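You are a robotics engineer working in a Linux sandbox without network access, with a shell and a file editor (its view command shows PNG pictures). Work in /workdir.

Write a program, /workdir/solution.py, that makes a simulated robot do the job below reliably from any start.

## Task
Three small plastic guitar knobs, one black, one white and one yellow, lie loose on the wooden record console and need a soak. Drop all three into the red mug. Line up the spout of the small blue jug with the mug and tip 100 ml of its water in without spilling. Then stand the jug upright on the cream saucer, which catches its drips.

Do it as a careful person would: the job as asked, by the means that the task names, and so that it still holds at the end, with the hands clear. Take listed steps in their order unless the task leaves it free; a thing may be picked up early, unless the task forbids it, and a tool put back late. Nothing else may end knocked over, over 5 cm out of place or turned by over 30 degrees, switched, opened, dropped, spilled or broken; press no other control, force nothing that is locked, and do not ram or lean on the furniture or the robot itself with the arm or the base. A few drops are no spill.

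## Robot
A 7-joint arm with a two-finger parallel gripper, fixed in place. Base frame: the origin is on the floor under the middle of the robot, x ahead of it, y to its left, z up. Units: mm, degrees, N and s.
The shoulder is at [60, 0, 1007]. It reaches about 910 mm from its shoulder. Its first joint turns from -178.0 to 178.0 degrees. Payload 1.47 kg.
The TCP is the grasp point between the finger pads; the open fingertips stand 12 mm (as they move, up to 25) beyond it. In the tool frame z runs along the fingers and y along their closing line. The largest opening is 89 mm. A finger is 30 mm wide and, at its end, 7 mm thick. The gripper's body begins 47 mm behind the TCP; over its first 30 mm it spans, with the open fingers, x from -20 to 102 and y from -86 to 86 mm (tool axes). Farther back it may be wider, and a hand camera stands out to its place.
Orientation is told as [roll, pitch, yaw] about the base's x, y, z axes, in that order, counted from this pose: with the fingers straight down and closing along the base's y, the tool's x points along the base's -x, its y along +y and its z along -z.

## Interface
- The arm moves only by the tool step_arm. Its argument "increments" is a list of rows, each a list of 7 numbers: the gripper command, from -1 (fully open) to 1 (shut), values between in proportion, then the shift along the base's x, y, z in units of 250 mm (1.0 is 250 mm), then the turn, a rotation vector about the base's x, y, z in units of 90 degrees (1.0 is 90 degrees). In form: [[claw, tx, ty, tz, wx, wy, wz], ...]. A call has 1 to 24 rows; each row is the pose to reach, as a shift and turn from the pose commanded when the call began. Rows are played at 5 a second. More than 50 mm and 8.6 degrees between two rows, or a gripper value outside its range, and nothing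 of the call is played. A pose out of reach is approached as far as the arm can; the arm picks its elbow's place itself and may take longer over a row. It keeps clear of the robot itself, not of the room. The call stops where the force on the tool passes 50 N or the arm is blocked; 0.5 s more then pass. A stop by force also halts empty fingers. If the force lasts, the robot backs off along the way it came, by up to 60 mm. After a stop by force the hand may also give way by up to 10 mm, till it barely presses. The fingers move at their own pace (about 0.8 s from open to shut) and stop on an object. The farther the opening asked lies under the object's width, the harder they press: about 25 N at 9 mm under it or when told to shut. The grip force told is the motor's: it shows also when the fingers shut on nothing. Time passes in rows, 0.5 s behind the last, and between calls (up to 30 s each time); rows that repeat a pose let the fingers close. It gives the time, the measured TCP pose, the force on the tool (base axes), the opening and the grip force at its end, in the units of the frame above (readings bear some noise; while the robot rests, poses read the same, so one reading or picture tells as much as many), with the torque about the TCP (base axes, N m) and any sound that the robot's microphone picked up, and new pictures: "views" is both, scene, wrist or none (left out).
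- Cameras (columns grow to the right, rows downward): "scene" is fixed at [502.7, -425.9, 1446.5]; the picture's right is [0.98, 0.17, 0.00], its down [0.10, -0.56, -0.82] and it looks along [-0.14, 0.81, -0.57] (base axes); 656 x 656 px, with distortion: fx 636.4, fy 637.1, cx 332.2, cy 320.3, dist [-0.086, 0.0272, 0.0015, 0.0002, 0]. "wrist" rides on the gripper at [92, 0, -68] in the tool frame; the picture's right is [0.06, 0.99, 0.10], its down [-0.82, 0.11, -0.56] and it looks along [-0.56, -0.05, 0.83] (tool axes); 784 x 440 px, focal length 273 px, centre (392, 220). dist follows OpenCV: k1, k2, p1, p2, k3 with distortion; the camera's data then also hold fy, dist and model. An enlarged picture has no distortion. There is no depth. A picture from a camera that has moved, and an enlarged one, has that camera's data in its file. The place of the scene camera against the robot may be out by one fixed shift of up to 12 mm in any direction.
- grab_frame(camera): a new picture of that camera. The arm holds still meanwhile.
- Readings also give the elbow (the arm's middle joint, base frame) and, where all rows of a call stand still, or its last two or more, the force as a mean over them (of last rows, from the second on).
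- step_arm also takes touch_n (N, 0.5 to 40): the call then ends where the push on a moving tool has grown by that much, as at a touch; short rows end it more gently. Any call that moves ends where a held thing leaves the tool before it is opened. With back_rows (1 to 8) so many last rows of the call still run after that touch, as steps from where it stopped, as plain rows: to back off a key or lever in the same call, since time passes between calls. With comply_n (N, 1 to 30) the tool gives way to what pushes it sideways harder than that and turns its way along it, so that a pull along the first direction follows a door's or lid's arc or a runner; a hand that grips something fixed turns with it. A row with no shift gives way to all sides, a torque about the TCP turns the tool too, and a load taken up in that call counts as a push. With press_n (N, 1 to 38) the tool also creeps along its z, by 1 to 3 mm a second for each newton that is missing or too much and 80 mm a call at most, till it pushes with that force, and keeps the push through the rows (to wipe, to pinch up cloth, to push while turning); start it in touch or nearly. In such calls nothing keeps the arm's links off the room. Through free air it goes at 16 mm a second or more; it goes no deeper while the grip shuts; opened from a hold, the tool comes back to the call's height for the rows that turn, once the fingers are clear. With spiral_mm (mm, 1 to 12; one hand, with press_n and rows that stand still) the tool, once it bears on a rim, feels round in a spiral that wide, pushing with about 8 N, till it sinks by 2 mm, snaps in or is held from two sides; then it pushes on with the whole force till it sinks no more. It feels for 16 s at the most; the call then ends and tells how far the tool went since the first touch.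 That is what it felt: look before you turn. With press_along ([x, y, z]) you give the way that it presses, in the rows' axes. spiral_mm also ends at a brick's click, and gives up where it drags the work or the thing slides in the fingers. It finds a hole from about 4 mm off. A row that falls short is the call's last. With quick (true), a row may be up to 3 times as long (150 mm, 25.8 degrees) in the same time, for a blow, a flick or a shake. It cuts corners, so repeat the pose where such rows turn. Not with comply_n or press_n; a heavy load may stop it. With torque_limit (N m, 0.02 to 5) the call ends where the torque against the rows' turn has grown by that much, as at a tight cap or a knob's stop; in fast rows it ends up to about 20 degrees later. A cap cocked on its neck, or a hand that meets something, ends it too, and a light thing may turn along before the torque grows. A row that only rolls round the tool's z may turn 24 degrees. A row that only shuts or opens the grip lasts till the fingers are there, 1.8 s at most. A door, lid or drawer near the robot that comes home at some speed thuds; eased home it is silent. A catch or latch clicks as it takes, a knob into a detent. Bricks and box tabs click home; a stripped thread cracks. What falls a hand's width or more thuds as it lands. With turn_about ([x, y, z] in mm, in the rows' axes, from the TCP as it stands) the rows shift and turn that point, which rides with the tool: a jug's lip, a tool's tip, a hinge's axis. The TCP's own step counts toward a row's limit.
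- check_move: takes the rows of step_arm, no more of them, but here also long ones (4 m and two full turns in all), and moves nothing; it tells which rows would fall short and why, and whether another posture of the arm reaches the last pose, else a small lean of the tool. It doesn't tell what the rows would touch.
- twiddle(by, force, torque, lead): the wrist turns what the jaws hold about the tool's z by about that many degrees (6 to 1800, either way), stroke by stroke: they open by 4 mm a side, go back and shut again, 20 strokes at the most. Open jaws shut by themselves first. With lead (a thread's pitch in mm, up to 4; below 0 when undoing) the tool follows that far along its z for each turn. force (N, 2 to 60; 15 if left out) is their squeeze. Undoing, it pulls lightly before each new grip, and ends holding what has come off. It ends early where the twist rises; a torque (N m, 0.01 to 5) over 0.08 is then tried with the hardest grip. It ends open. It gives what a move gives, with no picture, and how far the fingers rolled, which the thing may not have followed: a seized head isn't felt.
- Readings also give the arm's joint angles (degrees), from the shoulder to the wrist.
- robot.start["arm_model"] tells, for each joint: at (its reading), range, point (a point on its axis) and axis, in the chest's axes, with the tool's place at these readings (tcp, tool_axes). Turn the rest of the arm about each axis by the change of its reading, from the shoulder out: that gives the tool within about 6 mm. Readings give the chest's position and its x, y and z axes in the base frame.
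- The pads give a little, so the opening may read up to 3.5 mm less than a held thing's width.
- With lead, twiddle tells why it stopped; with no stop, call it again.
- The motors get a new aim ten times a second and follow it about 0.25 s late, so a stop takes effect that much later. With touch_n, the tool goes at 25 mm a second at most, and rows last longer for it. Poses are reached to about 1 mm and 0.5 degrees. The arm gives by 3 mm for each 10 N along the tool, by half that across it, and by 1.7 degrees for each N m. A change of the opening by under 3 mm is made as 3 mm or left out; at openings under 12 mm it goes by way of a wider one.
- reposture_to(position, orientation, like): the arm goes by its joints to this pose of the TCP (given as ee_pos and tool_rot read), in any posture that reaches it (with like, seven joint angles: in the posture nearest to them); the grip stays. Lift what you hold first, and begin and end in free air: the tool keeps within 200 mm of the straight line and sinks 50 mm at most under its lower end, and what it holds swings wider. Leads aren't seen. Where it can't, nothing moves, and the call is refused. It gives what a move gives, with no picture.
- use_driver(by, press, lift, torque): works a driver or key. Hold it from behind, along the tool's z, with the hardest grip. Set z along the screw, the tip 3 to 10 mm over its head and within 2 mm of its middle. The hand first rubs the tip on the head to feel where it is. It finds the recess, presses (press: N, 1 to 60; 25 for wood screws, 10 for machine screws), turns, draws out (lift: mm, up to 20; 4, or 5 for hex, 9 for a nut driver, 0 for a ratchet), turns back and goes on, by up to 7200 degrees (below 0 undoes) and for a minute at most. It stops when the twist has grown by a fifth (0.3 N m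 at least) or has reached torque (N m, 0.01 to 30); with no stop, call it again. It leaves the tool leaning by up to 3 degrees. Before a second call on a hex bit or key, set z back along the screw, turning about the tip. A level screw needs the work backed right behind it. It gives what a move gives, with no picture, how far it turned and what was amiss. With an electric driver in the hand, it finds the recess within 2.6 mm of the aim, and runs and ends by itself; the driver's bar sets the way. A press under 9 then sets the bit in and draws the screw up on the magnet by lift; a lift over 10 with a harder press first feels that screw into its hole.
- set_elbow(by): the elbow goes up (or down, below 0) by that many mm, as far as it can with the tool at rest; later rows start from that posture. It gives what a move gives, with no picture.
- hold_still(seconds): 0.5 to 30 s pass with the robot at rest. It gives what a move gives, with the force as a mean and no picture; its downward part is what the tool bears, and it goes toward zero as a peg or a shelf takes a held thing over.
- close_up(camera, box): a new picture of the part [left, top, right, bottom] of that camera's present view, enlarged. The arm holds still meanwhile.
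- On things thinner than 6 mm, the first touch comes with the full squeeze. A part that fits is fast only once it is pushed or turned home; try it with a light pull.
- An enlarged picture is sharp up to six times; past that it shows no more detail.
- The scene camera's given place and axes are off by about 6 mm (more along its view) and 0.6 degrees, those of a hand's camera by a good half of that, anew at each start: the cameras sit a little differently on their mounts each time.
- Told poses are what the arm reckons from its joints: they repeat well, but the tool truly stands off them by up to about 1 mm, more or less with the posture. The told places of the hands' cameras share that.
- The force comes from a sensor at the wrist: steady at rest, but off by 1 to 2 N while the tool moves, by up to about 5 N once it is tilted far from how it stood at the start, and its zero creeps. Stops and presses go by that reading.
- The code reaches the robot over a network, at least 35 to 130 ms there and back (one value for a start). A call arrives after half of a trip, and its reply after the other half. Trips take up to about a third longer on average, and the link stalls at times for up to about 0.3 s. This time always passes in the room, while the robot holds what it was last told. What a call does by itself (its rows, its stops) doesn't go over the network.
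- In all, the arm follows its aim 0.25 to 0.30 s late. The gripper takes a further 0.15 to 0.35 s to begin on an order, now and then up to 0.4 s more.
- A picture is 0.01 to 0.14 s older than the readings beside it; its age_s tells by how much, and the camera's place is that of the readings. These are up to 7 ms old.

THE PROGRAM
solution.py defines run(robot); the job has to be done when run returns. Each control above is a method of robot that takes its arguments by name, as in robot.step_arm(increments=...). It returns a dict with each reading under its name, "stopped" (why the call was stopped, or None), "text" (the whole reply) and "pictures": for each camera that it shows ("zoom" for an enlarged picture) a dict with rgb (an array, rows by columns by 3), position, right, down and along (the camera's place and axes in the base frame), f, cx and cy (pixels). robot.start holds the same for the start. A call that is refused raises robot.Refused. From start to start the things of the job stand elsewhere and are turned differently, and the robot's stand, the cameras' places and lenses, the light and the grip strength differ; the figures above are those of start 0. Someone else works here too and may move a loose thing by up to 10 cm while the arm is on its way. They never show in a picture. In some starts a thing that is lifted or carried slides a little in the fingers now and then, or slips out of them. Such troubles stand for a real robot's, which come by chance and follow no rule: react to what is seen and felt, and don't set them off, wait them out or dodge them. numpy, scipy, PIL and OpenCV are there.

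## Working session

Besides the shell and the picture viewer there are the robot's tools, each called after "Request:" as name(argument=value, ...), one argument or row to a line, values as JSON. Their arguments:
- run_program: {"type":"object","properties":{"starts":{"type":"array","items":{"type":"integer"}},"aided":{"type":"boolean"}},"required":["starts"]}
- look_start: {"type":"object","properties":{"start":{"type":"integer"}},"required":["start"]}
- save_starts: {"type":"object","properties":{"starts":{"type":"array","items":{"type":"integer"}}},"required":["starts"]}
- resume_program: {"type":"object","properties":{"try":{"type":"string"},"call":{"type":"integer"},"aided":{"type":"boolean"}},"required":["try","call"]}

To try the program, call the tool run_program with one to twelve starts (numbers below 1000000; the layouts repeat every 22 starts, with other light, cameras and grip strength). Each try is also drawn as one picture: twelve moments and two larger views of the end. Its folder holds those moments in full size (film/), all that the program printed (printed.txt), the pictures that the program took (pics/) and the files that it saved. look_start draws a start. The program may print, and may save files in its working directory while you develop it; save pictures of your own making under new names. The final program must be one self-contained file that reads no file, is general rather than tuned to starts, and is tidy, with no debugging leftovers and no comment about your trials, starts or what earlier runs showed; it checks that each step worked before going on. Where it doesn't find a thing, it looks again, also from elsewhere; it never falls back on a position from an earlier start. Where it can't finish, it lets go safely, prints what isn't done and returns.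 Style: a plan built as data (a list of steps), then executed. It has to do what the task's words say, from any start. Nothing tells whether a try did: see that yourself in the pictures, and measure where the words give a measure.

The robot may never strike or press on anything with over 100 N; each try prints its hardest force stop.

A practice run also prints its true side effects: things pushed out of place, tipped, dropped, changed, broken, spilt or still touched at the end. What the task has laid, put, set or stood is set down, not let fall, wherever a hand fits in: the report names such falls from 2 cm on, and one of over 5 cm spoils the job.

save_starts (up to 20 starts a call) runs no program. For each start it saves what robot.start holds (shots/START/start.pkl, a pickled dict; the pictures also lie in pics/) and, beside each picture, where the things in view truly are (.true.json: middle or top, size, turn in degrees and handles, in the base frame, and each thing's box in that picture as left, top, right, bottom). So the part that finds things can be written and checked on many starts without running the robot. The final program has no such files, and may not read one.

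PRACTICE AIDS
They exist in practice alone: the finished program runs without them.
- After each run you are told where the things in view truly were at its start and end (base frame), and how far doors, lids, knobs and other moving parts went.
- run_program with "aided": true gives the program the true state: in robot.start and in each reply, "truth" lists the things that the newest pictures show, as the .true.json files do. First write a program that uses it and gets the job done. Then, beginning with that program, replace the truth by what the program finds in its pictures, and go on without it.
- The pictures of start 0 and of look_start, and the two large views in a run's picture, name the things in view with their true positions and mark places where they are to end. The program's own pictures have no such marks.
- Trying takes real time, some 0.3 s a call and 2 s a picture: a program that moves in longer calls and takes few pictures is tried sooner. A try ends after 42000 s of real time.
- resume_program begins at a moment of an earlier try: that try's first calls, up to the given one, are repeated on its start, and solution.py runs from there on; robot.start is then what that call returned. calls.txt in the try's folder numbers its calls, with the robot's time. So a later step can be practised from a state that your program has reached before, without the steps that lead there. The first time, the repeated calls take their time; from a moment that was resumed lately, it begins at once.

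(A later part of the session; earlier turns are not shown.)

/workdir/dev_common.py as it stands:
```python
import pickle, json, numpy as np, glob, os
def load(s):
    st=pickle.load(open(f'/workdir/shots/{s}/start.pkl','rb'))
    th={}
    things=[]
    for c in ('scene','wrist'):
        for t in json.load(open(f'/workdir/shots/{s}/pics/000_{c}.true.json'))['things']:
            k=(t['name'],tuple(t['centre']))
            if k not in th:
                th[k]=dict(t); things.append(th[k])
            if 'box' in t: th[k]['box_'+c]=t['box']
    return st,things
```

View /workdir/v/m0.jpg

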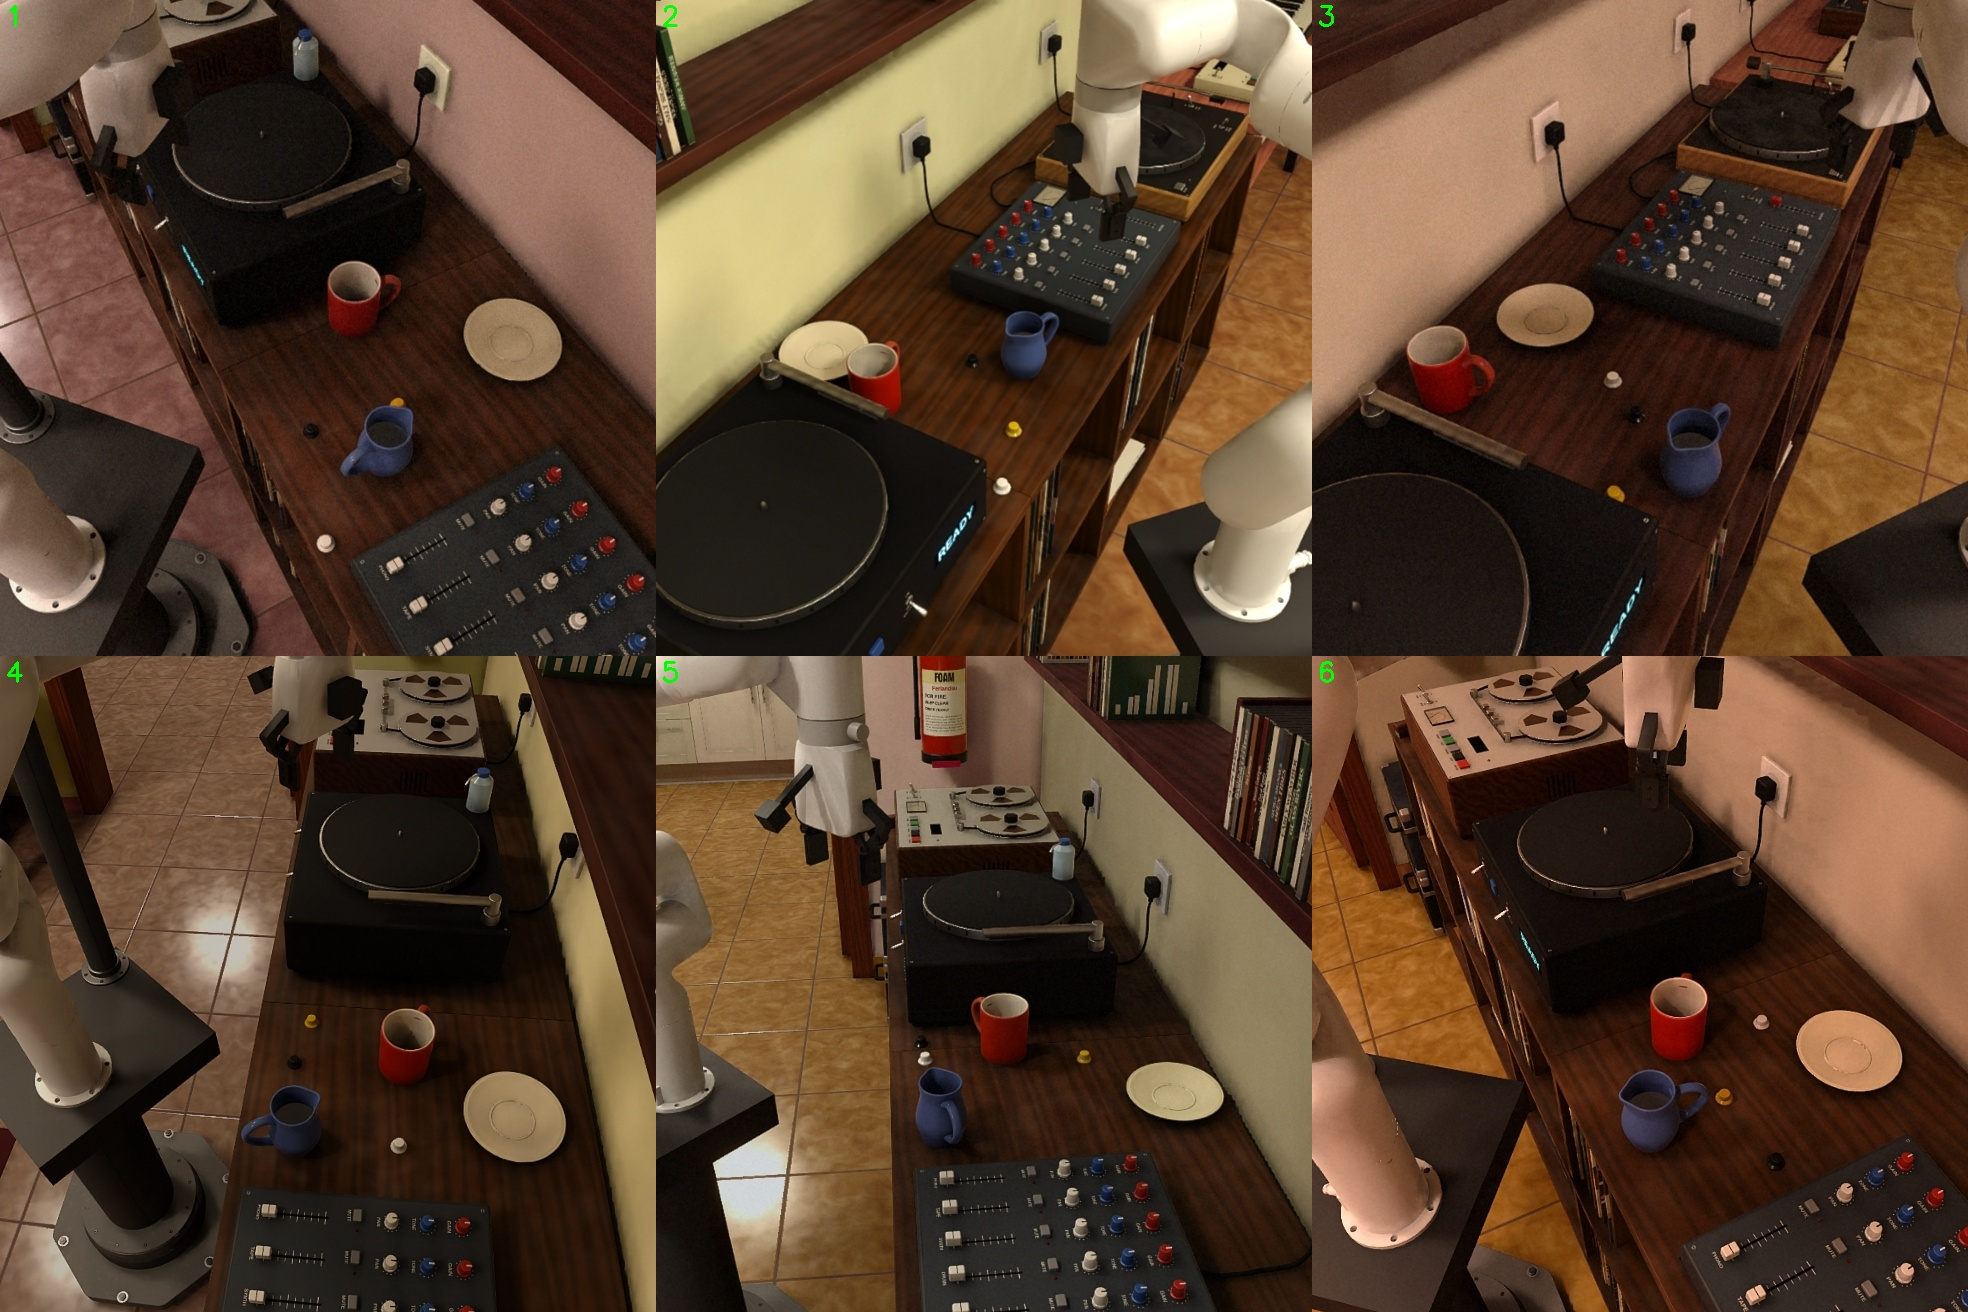

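View /workdir/v/m1.jpg

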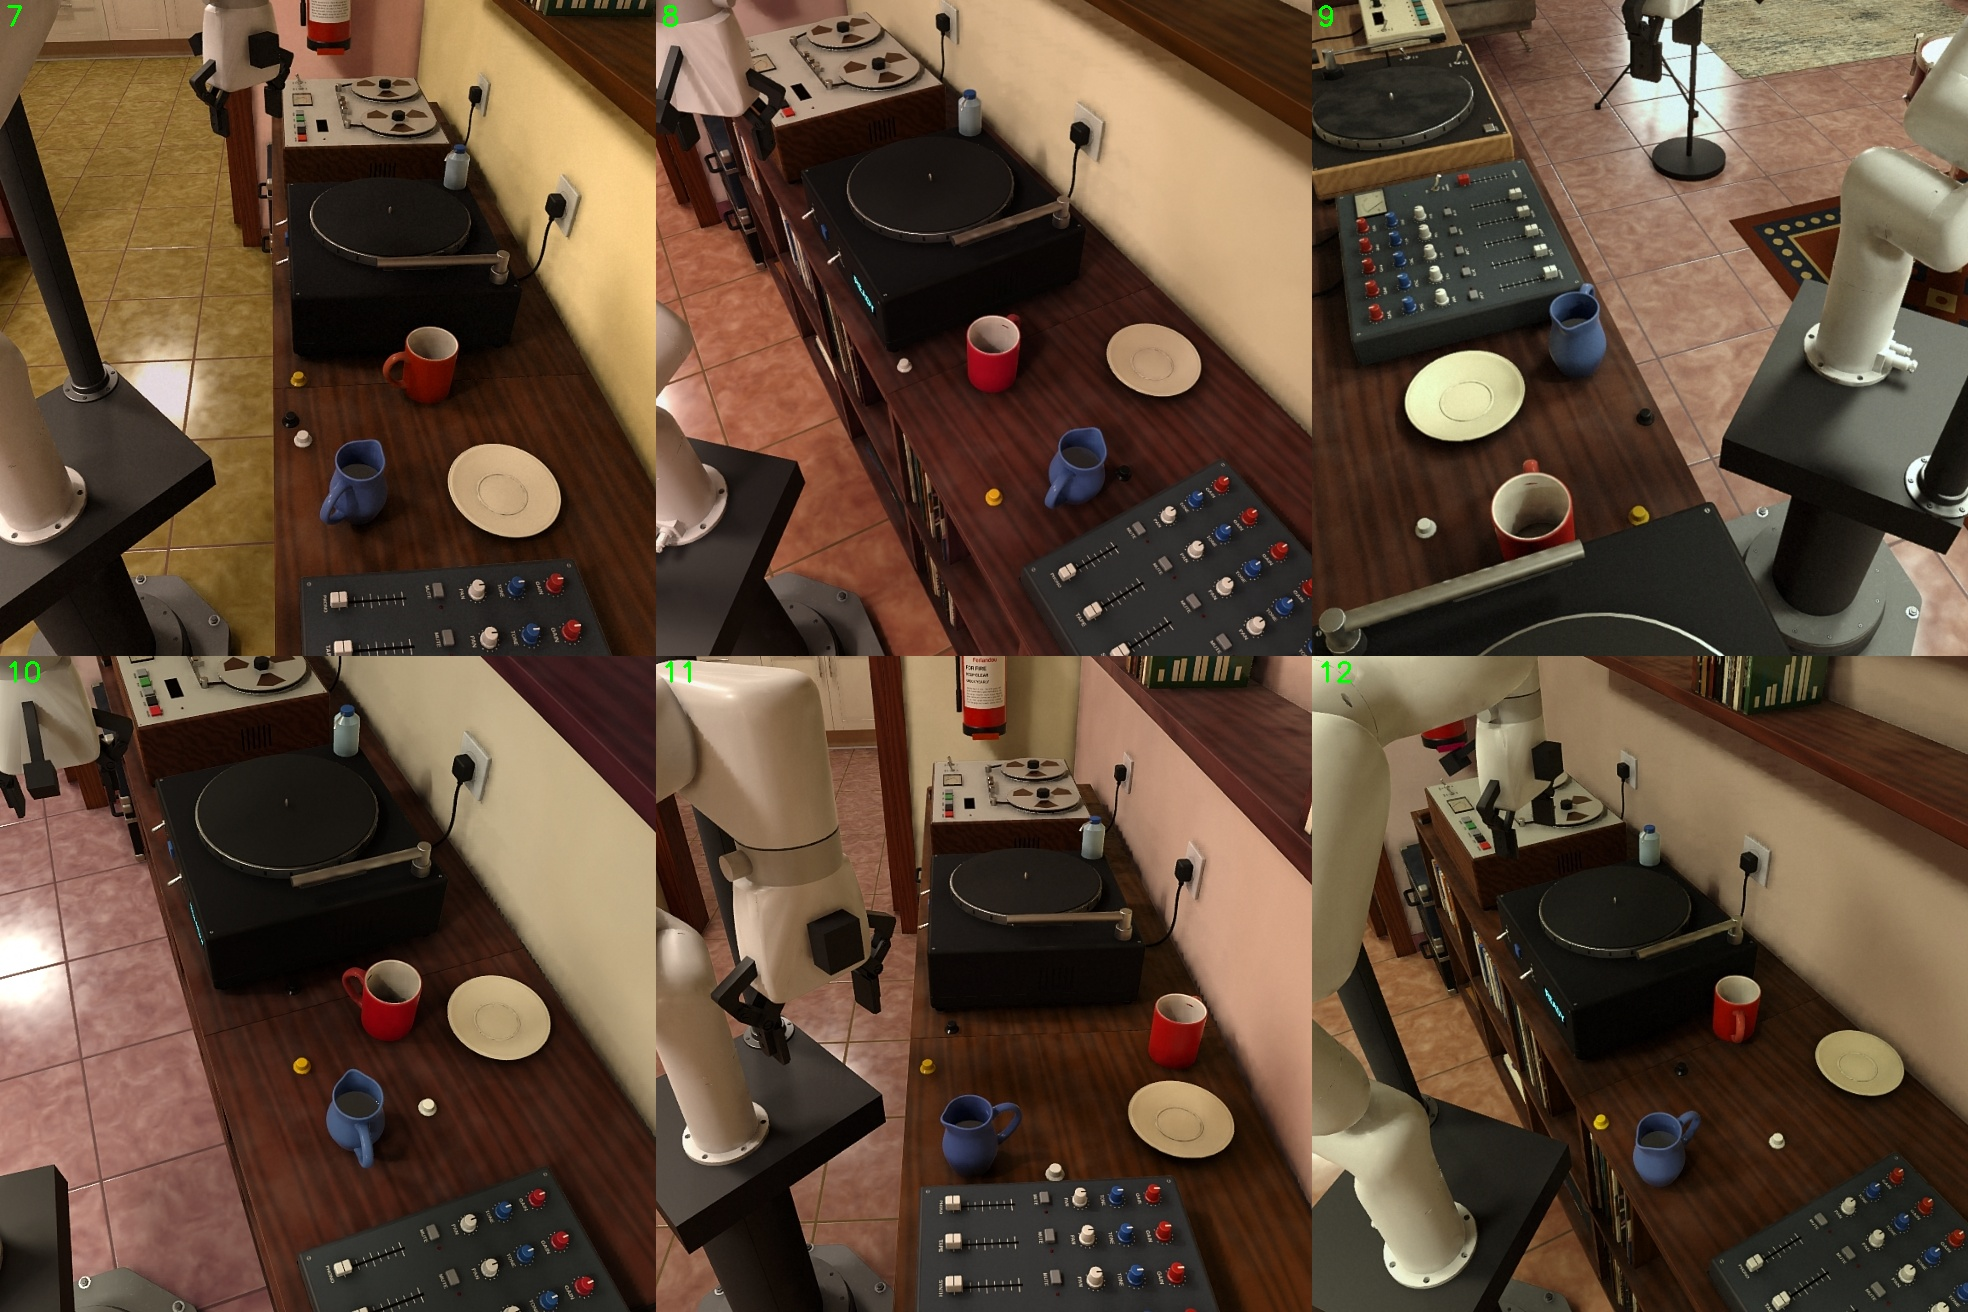

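View /workdir/v/m2.jpg

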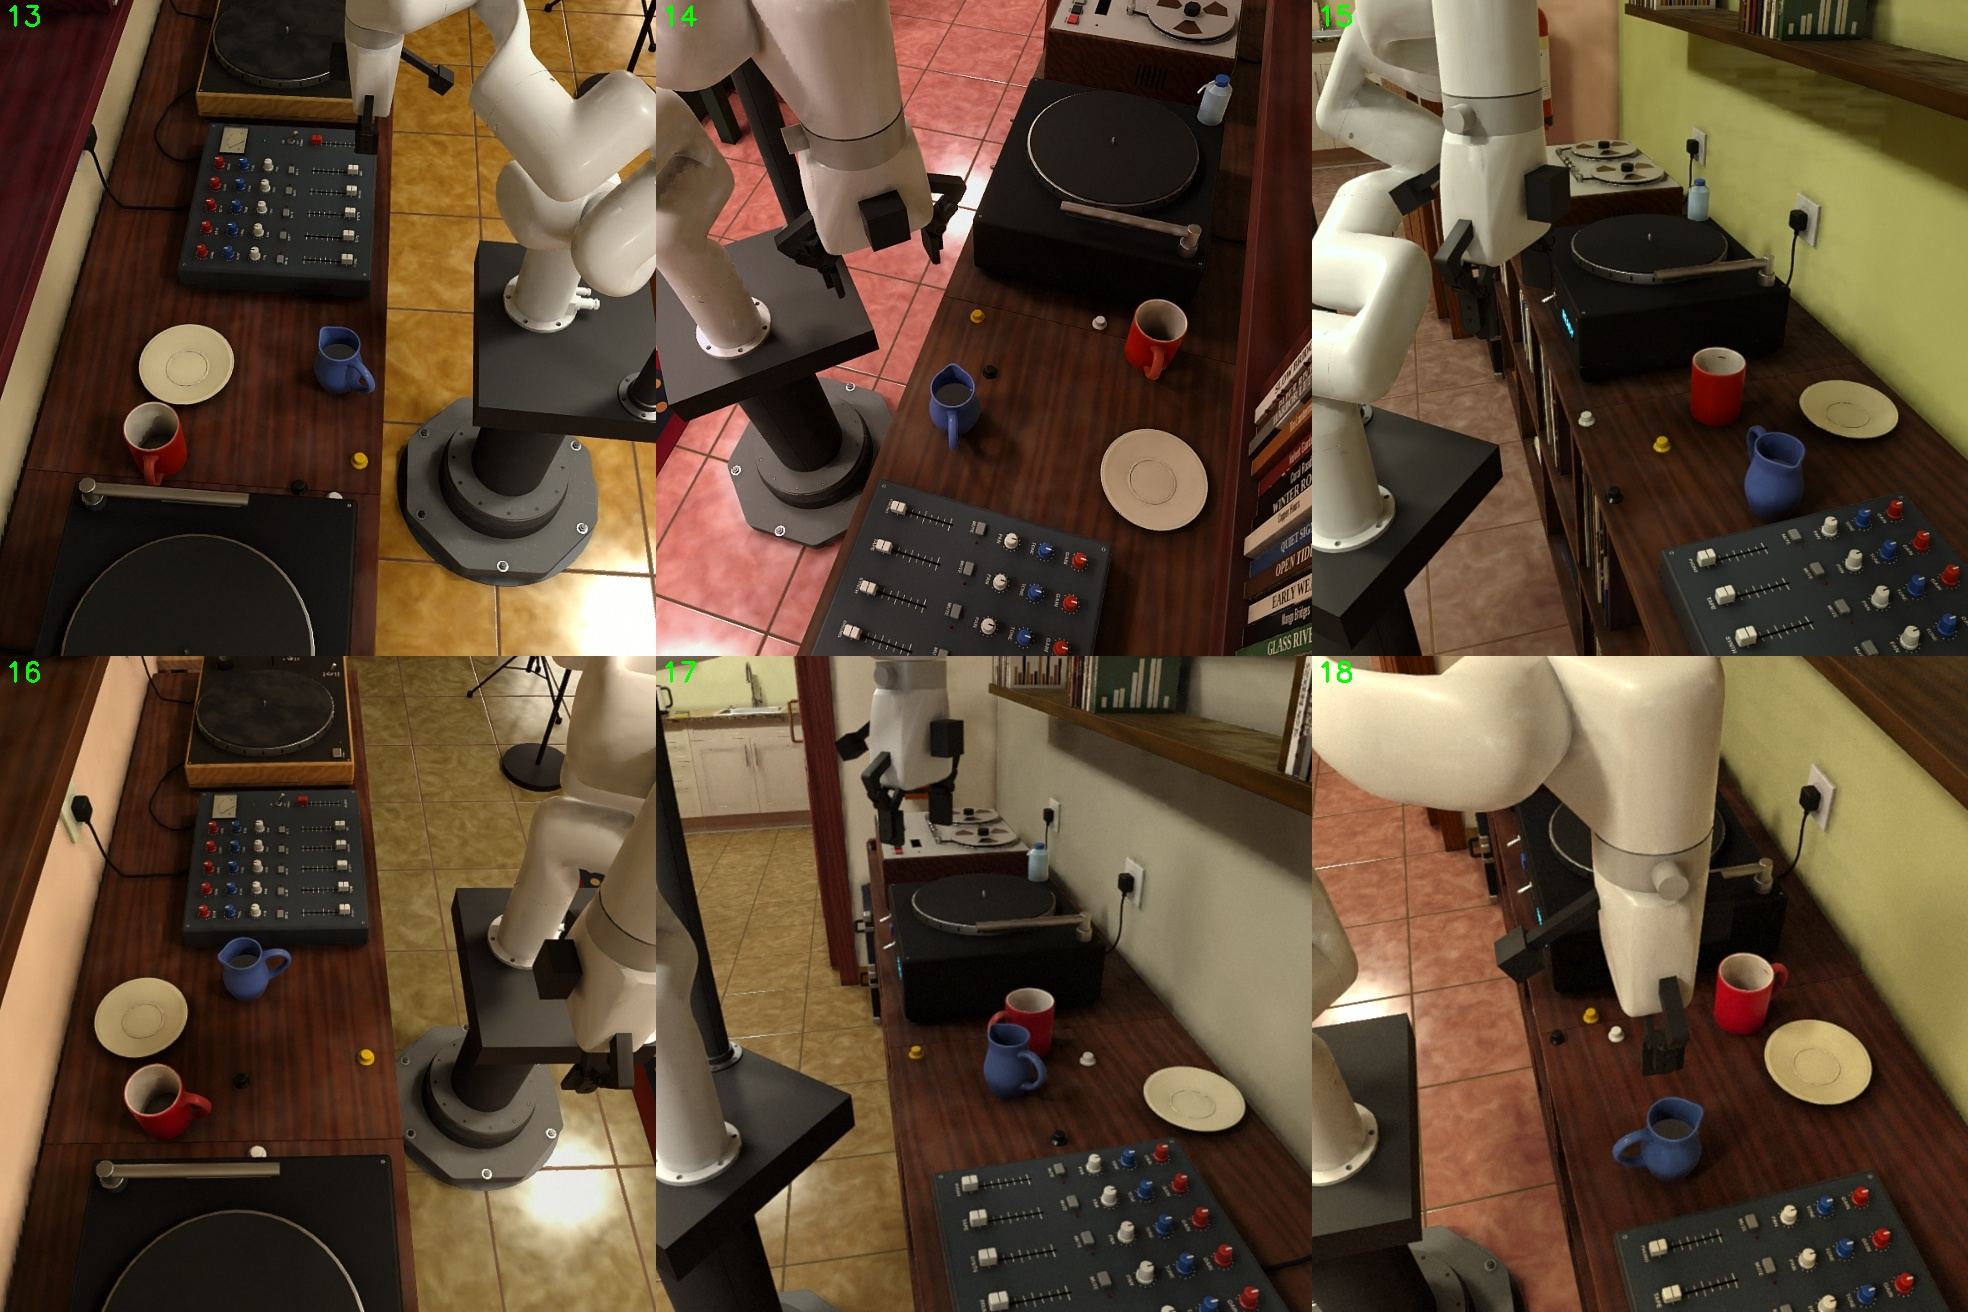

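```bash
cd /workdir; cat > dev_layout.py <<'E'
from dev_common import *
import collections
np.set_printoptions(precision=0,suppress=True,linewidth=200)
names=collections.Counter()
L={}
for s in range(40):
    st,th=load(s)
    L.setdefault(s%22,{})
    for t in th:
        names[t['name']]+=1
        if t['name']=='guitar knob':
            if s<22: L[s%22].setdefault('knobs',[]).append(t)
        else: L[s%22][t['name']]=t
if __name__=='__main__':
  print(names)
  for k in ('record washer','vacuum arm'):
    print([t for n,t in L[7].items() if k[-4:] in n])
  for s,d in L.items():
    f=[t for n,t in d.items() if 'fader' in n]
    if 'mixer phono fader' not in d: print(s,list(d)); continue
    o=np.array(d['mixer phono fader']['centre']); v=np.array(d['mixer phono fader']['axis']); v/=np.linalg.norm(v); u=np.array([-v[1],v[0],0])
    z0=d['mug']['foot_top_z'][0]
    T=lambda p:np.array([(p-o)@u,(p-o)@v]).round().astype(int).tolist()
    arm=[t for n,t in d.items() if n.endswith(' arm')]
    print(s,round(np.degrees(np.arctan2(v[1],v[0]))),z0,'rob',T(np.array([60,0,0])),'arm',[T(np.array(a['centre'])) for a in arm],'mug',T(np.array(d['mug']['centre'])),'jug',T(np.array(d['milk jug']['centre'])),'sau',T(np.array(d['saucer']['centre'])),[T(np.array(k['centre'])) for k in d['knobs']])
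E
python3 dev_layout.py | sed 's/, /,/g'
```

```text
Counter({'guitar knob': 120,'mug': 40,'milk jug': 40,'saucer': 40,'record washer felt lips': 23,'mixer phono fader': 21,'disc case': 21,'record washer suction arm': 20,'mixer tape fader': 18,'mixer phono mute button': 17,'record washer vacuum switch': 16,'record washer platter': 15,'mixer synth fader': 14,'mixer phono pan knob': 13,'mixer tape mute button': 13,'record washer': 12,'mixer tape pan knob': 11,'record washer pump button': 10,'mixer synth mute button': 10,'mixer drums fader': 9,'mixer phono tone knob': 8,'mixer mic fader': 5,'record washer motor switch': 4,'mixer tape tone knob': 4,'mixer drums mute button': 2,'record washer plug': 1,'mixer phono gain knob': 1,'mixer synth pan knob': 1})
[{'name': 'record washer vacuum switch','centre': [-47.0,550.0,826.0],'handles': [[-50.0,547.0,824.0]],'moves': 'turns','axis': [-0.75,0.66,0.0],'pivot': [-38.0,561.0,833.0],'now': -0.0,'shut_open': [0.0,50.0],'box': [275,258,288,266],'box_scene': [275,258,288,266],'box_wrist': [437,112,451,126]},{'name': 'record washer felt lips','centre': [216.0,599.0,923.0],'moves': 'slides','axis': [0.0,0.0,-1.0],'now': -0.0,'shut_open': [0.0,4.0],'box': [468,244,541,266],'box_scene': [468,244,541,266]},{'name': 'record washer pump button','centre': [-91.0,606.0,833.0],'handles': [[-93.0,604.0,833.0]],'moves': 'slides','axis': [0.66,0.75,0.0],'now': -0.0,'shut_open': [0.0,3.0],'box': [285,232,289,246],'box_scene': [285,232,289,246],'box_wrist': [479,73,499,90]},{'name': 'record washer platter','centre': [71.0,714.0,903.0],'moves': 'turns','axis': [0.0,0.0,-1.0],'pivot': [71.0,714.0,890.0],'now': -0.0,'shut_open': [0.0,360.0],'box': [433,153,624,259],'box_scene': [433,153,624,259],'box_wrist': [493,0,784,213]},{'name': 'record washer suction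 arm','centre': [254.0,642.0,930.0],'handles': [[209.0,591.0,938.0]],'moves': 'turns','axis': [0.0,0.0,-1.0],'pivot': [309.0,704.0,890.0],'now': 0.0,'shut_open': [0.0,50.0],'box': [461,232,618,292],'box_scene': [461,232,618,292],'box_wrist': [474,196,574,278]},{'name': 'record washer motor switch','centre': [-152.0,643.0,826.0],'handles': [[-155.0,640.0,824.0]],'moves': 'turns','axis': [-0.75,0.66,0.0],'pivot': [-143.0,653.0,833.0],'now': -0.0,'shut_open': [0.0,50.0],'box': [275,220,286,227],'box_scene': [275,220,286,227],'box_wrist': [517,16,535,33]},{'name': 'record washer','centre': [86.0,701.0,866.0],'size': [390.0,370.0,212.0],'yaw': -41.0,'tilt': 0,'foot_top_z': [760.0,972.0],'box': [362,138,652,382],'box_scene': [362,138,652,382],'box_wrist': [387,0,784,269]}]
[{'name': 'record washer suction arm','centre': [254.0,642.0,930.0],'handles': [[209.0,591.0,938.0]],'moves': 'turns','axis': [0.0,0.0,-1.0],'pivot': [309.0,704.0,890.0],'now': 0.0,'shut_open': [0.0,50.0],'box': [461,232,618,292],'box_scene': [461,232,618,292],'box_wrist': [474,196,574,278]}]
0 41 760.0 rob [239,-376] arm [] mug [178,199] jug [279,71] sau [151,393] [[156,-37],[88,176],[311,186]]
1 48 757.0 rob [226,-373] arm [[480,215]] mug [370,174] jug [143,58] sau [214,346] [[231,6],[79,-52],[206,138]]
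2 -49 759.0 rob [357,-373] arm [[479,215]] mug [324,229] jug [138,55] sau [297,365] [[183,142],[392,-27],[286,9]]
3 38 752.0 rob [229,-394] arm [] mug [324,326] jug [291,-17] sau [134,304] [[244,92],[201,150],[373,58]]
4 ['knobs','mug','milk jug','saucer','record washer felt lips','record washer suction arm','disc case','record washer platter','record washer vacuum switch','record washer']
5 -43 769.0 rob [347,-426] arm [[480,215]] mug [375,109] jug [137,7] sau [203,369] [[401,-17],[350,-12],[327,252]]
6 ['knobs','mug','milk jug','saucer','record washer felt lips','record washer suction arm','record washer platter','record washer','record washer vacuum switch','disc case','record washer plug','record washer motor switch']
7 ['knobs','mug','milk jug','saucer','record washer vacuum switch','record washer felt lips','record washer pump button','record washer platter','record washer suction arm','record washer motor switch','record washer']
8 -49 763.0 rob [358,-396] arm [] mug [351,109] jug [108,78] sau [236,328] [[98,167],[422,-23],[153,-10]]
9 47 762.0 rob [217,-364] arm [] mug [360,117] jug [108,-10] sau [141,154] [[242,-50],[306,233],[371,7]]
10 -85 764.0 rob [175,-444] arm [[479,217]] mug [338,181] jug [155,79] sau [267,343] [[425,80],[175,189],[291,49]]
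11 47 765.0 rob [204,-343] arm [[481,213]] mug [334,370] jug [119,40] sau [164,326] [[405,-3],[86,137],[306,-41]]
12 49 762.0 rob [261,-344] arm [[481,212]] mug [381,239] jug [205,0] sau [209,380] [[354,111],[157,165],[319,-56]]
13 2 756.0 rob [7,-332] arm [] mug [365,255] jug [206,-11] sau [193,241] [[382,48],[399,-4],[334,-38]]
14 49 766.0 rob [237,-400] arm [[480,214]] mug [349,285] jug [152,26] sau [152,320] [[261,47],[402,196],[357,-2]]
15 40 770.0 rob [269,-400] arm [[479,216]] mug [335,156] jug [125,136] sau [248,339] [[183,-53],[353,-50],[264,41]]
16 1 758.0 rob [15,-324] arm [] mug [346,261] jug [113,148] sau [179,335] [[289,170],[405,142],[253,-24]]
17 41 754.0 rob [191,-359] arm [[481,214]] mug [336,142] jug [225,110] sau [141,364] [[114,146],[284,248],[356,-29]]
18 1 750.0 rob [270,-372] arm [] mug [350,243] jug [130,36] sau [227,298] [[369,-49],[354,36],[398,8]]
19 ['knobs','mug','milk jug','saucer','record washer felt lips','record washer suction arm']
20 39 761.0 rob [324,-359] arm [[480,214]] mug [305,316] jug [137,131] sau [48,373] [[237,-45],[296,46],[407,98]]
21 ['knobs','mug','milk jug','saucer','record washer felt lips','record washer suction arm','record washer platter','record washer vacuum switch','record washer']
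```

```bash
cd /workdir; cat > lib0.py <<'E'
import numpy as np, pickle, cv2, time
from scipy.spatial.transform import Rotation as Rot
R0=np.diag([-1.,1,-1])
def Rof(rpy): return Rot.from_euler('xyz',rpy,degrees=True).as_matrix()@R0
def rpy(R): return Rot.from_matrix(R@R0).as_euler('xyz',degrees=True)
def rot(axis,deg): 
    a=np.array(axis,float); return Rot.from_rotvec(a/np.linalg.norm(a)*np.radians(deg)).as_matrix()
def dirv(d): return np.array([np.cos(np.radians(d)),np.sin(np.radians(d)),0])
def tool(cam_az,lean=0):
    "camera side toward azimuth; lean>0: back of the tool leans toward camera side"
    R=rot([0,0,1],cam_az-180)@R0
    return R@rot([0,1,0],-lean)
class A:
    def __init__(s,robot):
        s.r=robot; s.last=robot.start; s.g=-1; s.log=[]
        s.p=np.array(s.last['ee_pos']); s.R=Rof(s.last['tool_rot'])
    def sync(s):
        s.p=np.array(s.last['ee_pos']); s.R=Rof(s.last['tool_rot'])
    def go(s,p=None,R=None,g=None,mm=40,deg=8,about=None,**kw):
        p=s.p if p is None else np.array(p,float); R=s.R if R is None else R
        if g is not None: s.g=g
        p0,Ra=s.p,s.R
        w=Rot.from_matrix(R@Ra.T).as_rotvec()
        n=int(max(1,np.ceil(np.linalg.norm(p-p0)/mm),np.ceil(np.degrees(np.linalg.norm(w))/deg)))
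        ab=np.zeros(3) if about is None else np.array(about)
        poses=[]
        for i in range(1,n+1):
            Ri=Rot.from_rotvec(w*i/n).as_matrix()@Ra
            c=(p0+Ra@ab)*(1-i/n)+(p+R@ab)*i/n
            poses.append((c-Ri@ab,Ri))
        for k in range(0,n,24):
            ch=poses[k:k+24]
            rows=[[s.g,*((q-s.p)/250),*(Rot.from_matrix(Q@s.R.T).as_rotvec()/(np.pi/2))] for q,Q in ch]
            s.last=s.r.step_arm(increments=[[float(x) for x in r] for r in rows],**kw)
            s.p,s.R=ch[-1]
            e=np.linalg.norm(s.p-s.last['ee_pos'])
            if s.last['stopped'] or e>4:
                print('STOP',s.last['stopped'],e,s.last['text']); s.sync(); break
        return s.last
    def grip(s,g):
        s.g=g; s.last=s.r.step_arm(increments=[[g,0,0,0,0,0,0]]*2); return s.last
    def repo(s,p,R,like=None):
        kw={} if like is None else dict(like=[float(x) for x in like])
        s.last=s.r.reposture_to(position=[float(x) for x in p],orientation=[float(x) for x in rpy(R)],**kw); s.sync(); return s.last
    def pic(s,cam,tag=''):
        r=s.r.grab_frame(camera=cam); s.log.append((tag,r)); return r
    def zoom(s,cam,P,half,tag='',c=None):
        if c is None:
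            c=s.r.start['pictures'][cam]
            if cam=='wrist':
                Rs=Rof(s.r.start['tool_rot']); ps=np.array(s.r.start['ee_pos']); Rn=Rof(s.last['tool_rot']); M=Rn@Rs.T
                c=dict(c,position=M@(c['position']-ps)+s.last['ee_pos'],right=M@c['right'],down=M@c['down'],along=M@c['along'])
        d=np.array(P)-c['position']; z=d@c['along']
        u=c['cx']+c['f']*(d@c['right'])/z; v=c['cy']+c['f']*(d@c['down'])/z; h=half*c['f']/z
        H,W=c['rgb'].shape[:2]
        box=[int(max(0,u-h)),int(max(0,v-h)),int(min(W,u+h)),int(min(H,v+h))]
        r=s.r.close_up(camera=cam,box=box); r['box']=box; s.log.append((tag,r)); return r
    def save(s): pickle.dump((s.r.start,s.log),open('log.pkl','wb'))
def truth(r,name):
    return [t for t in r['truth'] if t['name']==name]
E
cat lib0.py > solution.py; cat >> solution.py <<'E'
def run(robot):
    a=A(robot)
    print(type(robot.start['truth']), str(robot.start['truth'])[:300])
    try:
        jug=truth(robot.start,'milk jug')[0]; mug=truth(robot.start,'mug')[0]
        print(jug,mug)
        J=np.array(jug['centre']); M=np.array(mug['centre'])
        for t in (0.5,1,2,5,10,30,30):
            r=robot.hold_still(seconds=t); print(t,r['time_s'],r['contact_force'],r['ft_torque'])
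        print(r['text'])
        r=a.zoom('scene',J,80,'jug scene'); print(r['text'],r['box'],{k:(v.shape if k=='rgb' else v) for k,v in r['pictures']['zoom'].items()})
        a.zoom('scene',np.array(a.p)+[0,0,70],150,'hand')
        R=tool(150,25)
        C=J+dirv(150)*200+[0,0,160]
        a.go([200,300,1050],R)
        a.go(C-R@[92,0,-68],R); print(a.last['text'])
        a.pic('wrist','w1'); r=a.zoom('wrist',J,80,'jug w1');print(r['box'],{k:(v.shape if k=='rgb' else v) for k,v in r['pictures']['zoom'].items()})
        R=tool(180,-20)
        a.go([a.p[0],a.p[1],1000],R)
        a.go(J+[-10,0,230]-R@[92,0,-68],R)
        a.pic('wrist','w2'); a.zoom('wrist',J+[0,0,40],80,'jug w2')
        a.go(M+[-40,0,230]-R@[92,0,-68],R)
        a.pic('wrist','w3'); a.zoom('wrist',M+[0,0,40],70,'mug w3')
        for k in truth(robot.start,'guitar knob'): a.zoom('scene',k['centre'],40,'knob')
    finally: a.save()
E
```

```text
(no output)
```

Request:
run_program(
  starts=[12],
  aided=true,
)

```text
start 12: the program ran to its end; ended at 92 s after 23 calls; force stops 0; side effects: none; picture: runs/003_start12/film.png
truly, at the start (base frame, mm): guitar knob middle [285.0, 407.0, 769.0], turned 120.0 degrees; mug middle [348.0, 521.0, 809.0], turned -70.0 degrees; guitar knob middle [470.0, 319.0, 769.0], turned -24.0 degrees; guitar knob middle [203.0, 257.0, 769.0], turned -161.0 degrees; milk jug middle [326.0, 225.0, 812.0], turned 60.0 degrees; saucer middle [570.0, 517.0, 772.0], turned -30.0 degrees; record washer felt lips middle [218.0, 522.0, 924.0], slid to -0.0 (shut 0.0, open 4.0); record washer suction arm middle [254.0, 566.0, 931.0], turned to 0.0 degrees (shut 0.0, open 50.0); record washer platter middle [70.0, 634.0, 904.0], turned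 to -0.0 degrees (shut 0.0, open 360.0); record washer vacuum switch middle [-45.0, 468.0, 828.0], turned to -0.0 degrees (shut 0.0, open 50.0); record washer pump button middle [-90.0, 522.0, 834.0], slid to -0.0 (shut 0.0, open 3.0); record washer middle [85.0, 621.0, 868.0], turned -40.0 degrees
truly, at the end (base frame, mm): guitar knob middle [285.0, 407.0, 769.0], turned 120.0 degrees; mug middle [348.0, 521.0, 809.0], turned -70.0 degrees; guitar knob middle [470.0, 319.0, 769.0], turned -24.0 degrees; guitar knob middle [203.0, 257.0, 769.0], turned -161.0 degrees; milk jug middle [326.0, 225.0, 812.0], turned 60.0 degrees; saucer middle [570.0, 517.0, 772.0], turned -30.0 degrees; record washer suction arm middle [254.0, 566.0, 931.0], turned to 0.0 degrees (shut 0.0, open 50.0); record washer felt lips middle [218.0, 522.0, 924.0], slid to -0.0 (shut 0.0, open 4.0); record washer middle [85.0, 621.0, 868.0], turned -40.0 degrees; record washer platter middle [70.0, 634.0, 904.0], turned to -0.0 degrees (shut 0.0, open 360.0); record washer cord middle [256.0, 823.0, 809.0]; mixer phono gain knob middle [637.0, 275.0, 827.0], turned to 135.0 degrees (shut 0.0, open 270.0); mixer phono tone knob middle [609.0, 242.0, 827.0], turned to 135.0 degrees (shut 0.0, open 270.0); mixer phono pan knob middle [580.0, 208.0, 827.0], turned to 135.0 degrees (shut 0.0, open 270.0); record sleeve middle [286.0, 396.0, 577.0], turned -40.0 degrees; record sleeve middle [275.0, 403.0, 577.0], turned -40.0 degrees
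truly, parts that move: record washer felt lips slides from 0 (shut) to 4 (open) mm: -0 at the start, -0 to -0 on the way, -0 at the end; record washer suction arm turns from 0 (shut) to 50 (open) degrees: 0 at the start, 0 to 0 on the way, 0 at the end; record washer platter turns from 0 (shut) to 360 (open) degrees: -0 at the start, -0 to -0 on the way, -0 at the end; record washer vacuum switch turns from 0 (shut) to 50 (open) degrees: -0 at the start, -0 to -0 on the way, -0 at the end; record washer pump button slides from 0 (shut) to 3 (open) mm: -0 at the start, -0 to -0 on the way, -0 at the end; mixer phono fader slides from 0 (shut) to 70 (open) mm: 0 at the start, 0 to 0 on the way, 0 at the end; mixer phono mute button slides from 0 (shut) to 3 (open) mm: -0 at the start, -0 to -0 on the way, -0 at the end; mixer phono pan knob turns from 0 (shut) to 270 (open) degrees: 135 at the start, 135 to 135 on the way, 135 at the end
<class 'list'> [{'name': 'guitar knob', 'centre': [285.0, 407.0, 769.0], 'size': [24.0, 24.0, 15.0], 'yaw': 120.0, 'tilt': 0, 'foot_top_z': [762.0, 776.0]}, {'name': 'mug', 'centre': [348.0, 521.0, 809.0], 'size': [116.0, 78.0, 95.0], 'yaw': -70.0, 'tilt': 0, 'foot_top_z': [762.0, 857.0], 'handles': [[366.0, 470.0
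{'name': 'milk jug', 'centre': [326.0, 225.0, 812.0], 'size': [115.0, 75.0, 100.0], 'yaw': 60.0, 'tilt': 0, 'foot_top_z': [762.0, 862.0], 'handles': [[353.0, 271.0, 825.0]]} {'name': 'mug', 'centre': [348.0, 521.0, 809.0], 'size': [116.0, 78.0, 95.0], 'yaw': -70.0, 'tilt': 0, 'foot_top_z': [762.0, 857.0], 'handles': [[366.0, 470.0, 817.0]]}
0.5 1.1 [0.0, -0.1, 0.0] [0.01, 0.0, 0.0]
1 2.6 [0.0, 0.1, -0.1] [-0.01, 0.0, 0.0]
2 5.2 [-0.1, 0.0, -0.1] [-0.01, -0.01, 0.0]
5 10.7 [-0.1, -0.1, -0.1] [0.02, -0.01, 0.0]
10 21.3 [-0.1, 0.0, -0.2] [-0.01, -0.02, 0.0]
30 51.8 [-0.2, 0.1, -0.1] [-0.01, -0.01, 0.0]
30 82.4 [-0.2, 0.2, -0.1] [-0.02, -0.04, -0.01]
time_s: 82.4
ee_pos: [67.1, 368.1, 1185.7]
tool_rot: [0.0, 0.0, 0.0]
contact_force: [-0.2, 0.2, -0.1]
mean force: [-0.23, 0.11, -0.06]
ft_torque: [-0.02, -0.04, -0.01]
width: 88.8
gripper_force: 0.0
joint angles: [88.5, -16.7, 0.4, 97.8, 0.1, 98.9, -91.2]
elbow: [59.0, -34.1, 1302.9]
chest position: [0.1, -0.0, 1007.1]
chest axes: [[1.0, 0.0, 0.0], [0.0, 1.0, 0.0], [0.0, 0.0, 1.0]]
5.81 times; it has an f, cx and cy of its own [308, 427, 419, 538] {'position': array([ 485.4, -265.2, 1554.1]), 'right': array([0.9361, 0.3516, 0.    ]), 'down': array([ 0.2305, -0.6137, -0.7551]), 'along': array([-0.2655,  0.7069, -0.6556]), 'f': 3521.6, 'cx': 235.8, 'cy': -574.2, 'age_s': 0.055, 'rgb': (656, 656, 3)}
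time_s: 85.4
ee_pos: [249.4, 268.9, 949.0]
tool_rot: [0.0, -25.2, -30.1]
contact_force: [0.1, 0.2, -0.3]
ft_torque: [-0.04, 0.01, -0.01]
width: 88.8
gripper_force: 0.0
joint angles: [74.3, -23.9, -3.4, 144.9, -28.5, 67.1, -65.4]
elbow: [43.8, -68.8, 1296.2]
joints allow a turn about the tool's z of: [260.0, -120.0]
chest position: [0.1, -0.0, 1007.1]
chest axes: [[1.0, 0.0, 0.0], [0.0, 1.0, 0.0], [0.0, 0.0, 1.0]]
[317, 115, 493, 291] {'position': array([155.3, 328.8, 967.6]), 'right': array([ 0.5661,  0.8243, -0.0056]), 'down': array([ 0.4706, -0.3177,  0.8232]), 'along': array([ 0.6768, -0.4687, -0.5677]), 'f': 695.0, 'cx': 359.5, 'cy': 262.5, 'age_s': 0.043, 'rgb': (440, 784, 3)}
```

```bash
cd /workdir; ls runs/003_start12 runs/003_start12/pics; cat > mont.py <<'E'
import sys,cv2,numpy as np
def mont(ims,out,cols=3,w=600,labels=None):
    T=[]
    for i,im in enumerate(ims):
        s=w/max(im.shape[:2]); im=cv2.resize(im,None,fx=s,fy=s,interpolation=cv2.INTER_AREA if s<1 else cv2.INTER_CUBIC)
        if labels: cv2.putText(im,labels[i],(4,16),0,0.5,(0,255,0),1)
        T.append(im)
    rows=[]
    for k in range(0,len(T),cols):
        r=T[k:k+cols]; h=max(i.shape[0] for i in r); R=np.zeros((h,w*cols,3),np.uint8)
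        for j,i in enumerate(r): R[:i.shape[0],j*w:j*w+i.shape[1]]=i[:,:w]
        rows.append(R)
    cv2.imwrite(out,np.vstack(rows),[1,92])
if __name__=='__main__':
    fs=sys.argv[3:]
    mont([cv2.imread(f) for f in fs],'/workdir/v/m.jpg',int(sys.argv[1]),int(sys.argv[2]),[f.split('/')[-1][:-4] for f in fs])
E
python3 mont.py 3 600 $(ls runs/003_start12/pics/*.png | grep -v 000_)
```

```text
runs/003_start12:
calls.txt
film
film.png
log.pkl
pics
printed.txt
solution.py

runs/003_start12/pics:
000_scene.json
000_scene.png
000_wrist.json
000_wrist.png
013_zoom.json
013_zoom.png
014_zoom.json
014_zoom.png
017_wrist.json
017_wrist.png
018_zoom.json
018_zoom.png
022_wrist.json
022_wrist.png
023_zoom.json
023_zoom.png
025_wrist.json
025_wrist.png
026_zoom.json
026_zoom.png
027_zoom.json
027_zoom.png
028_zoom.json
028_zoom.png
029_zoom.json
029_zoom.png
```

View /workdir/v/m.jpg

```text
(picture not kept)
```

```bash
cd /workdir; cat >> lib0.py <<'E'
def G(w): return float(np.clip(1-2*w/88.8,-1,1))
def brief(r): return (r['time_s'],r['ee_pos'],r['tool_rot'],r.get('mean force',r['contact_force']),r['ft_torque'],r['width'],r['gripper_force'])
E
cat lib0.py > solution.py; cat >> solution.py <<'E'
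def run(robot):
    a=A(robot)
    try:
        jug=truth(robot.start,'milk jug')[0]; mug=truth(robot.start,'mug')[0]
        J=np.array(jug['centre']); M=np.array(mug['centre']); z0=mug['foot_top_z'][0]
        R=tool(130)
        for i,k in enumerate(truth(robot.start,'guitar knob')):
            K=np.array(k['centre']); R=tool(-40) if i==0 else tool(50)
            a.go([K[0],K[1],z0+260],R,g=G(42))
            a.go([K[0],K[1],z0+60]); 
            if i==0: a.pic('wrist','above knob')
            r=a.go([K[0],K[1],z0+15],mm=3,touch_n=4); print('touch',brief(r))
            a.go([K[0],K[1],z0+25+(1.5,3.5,6)[i]])
            r=a.grip(1); print('grip',brief(r))
            r=a.go([K[0],K[1],z0+260]); print('up',brief(r))
            if i==0: 
                a.zoom('scene',a.p+[0,0,20],70,'held')
            r=a.zoom('wrist',a.p+[0,0,-20],40,'held'); print(truth(r,'guitar knob'))
            a.go([M[0],M[1],z0+260],tool(-40))
            r=a.go([M[0],M[1],z0+95+25])
            r=a.go([M[0],M[1],z0+(50,85,85)[i]],mm=4,touch_n=2.5); print('in mug',brief(r))
            if i==0: 
                a.zoom('scene',a.p,100,'in mug'); a.go(a.p+[0,0,15])
            a.grip(G(32)); a.go([M[0],M[1],z0+260])
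        R=tool(-40,-20)
        a.go(M+[0,0,200]+dirv(-40)*20-R@[92,0,-68],R); r=a.zoom('wrist',M+[0,0,40],50,'mug'); print(truth(r,'guitar knob'))
        R=tool(jug['yaw'])
        a.go([J[0],J[1],z0+260],R,g=-1)
        a.go([J[0],J[1],z0+130]); a.pic('wrist')
        a.go([J[0],J[1],z0+72]); print(brief(robot.hold_still(seconds=1)))
        print(brief(a.grip(1))); a.pic('wrist'); r=a.zoom('scene',J+[0,0,30],100); print(truth(r,'milk jug'))
        a.go([J[0],J[1],z0+220],mm=15); print(brief(robot.hold_still(seconds=1)))
        r=a.pic('wrist'); print(truth(r,'milk jug'))
    finally: a.save()
E
sed -i "s/print('STOP',s.last\['stopped'\],e,s.last\['text'\])/print('STOP',s.last['stopped'],e)/" lib0.py solution.py
```

```text
(no output)
```

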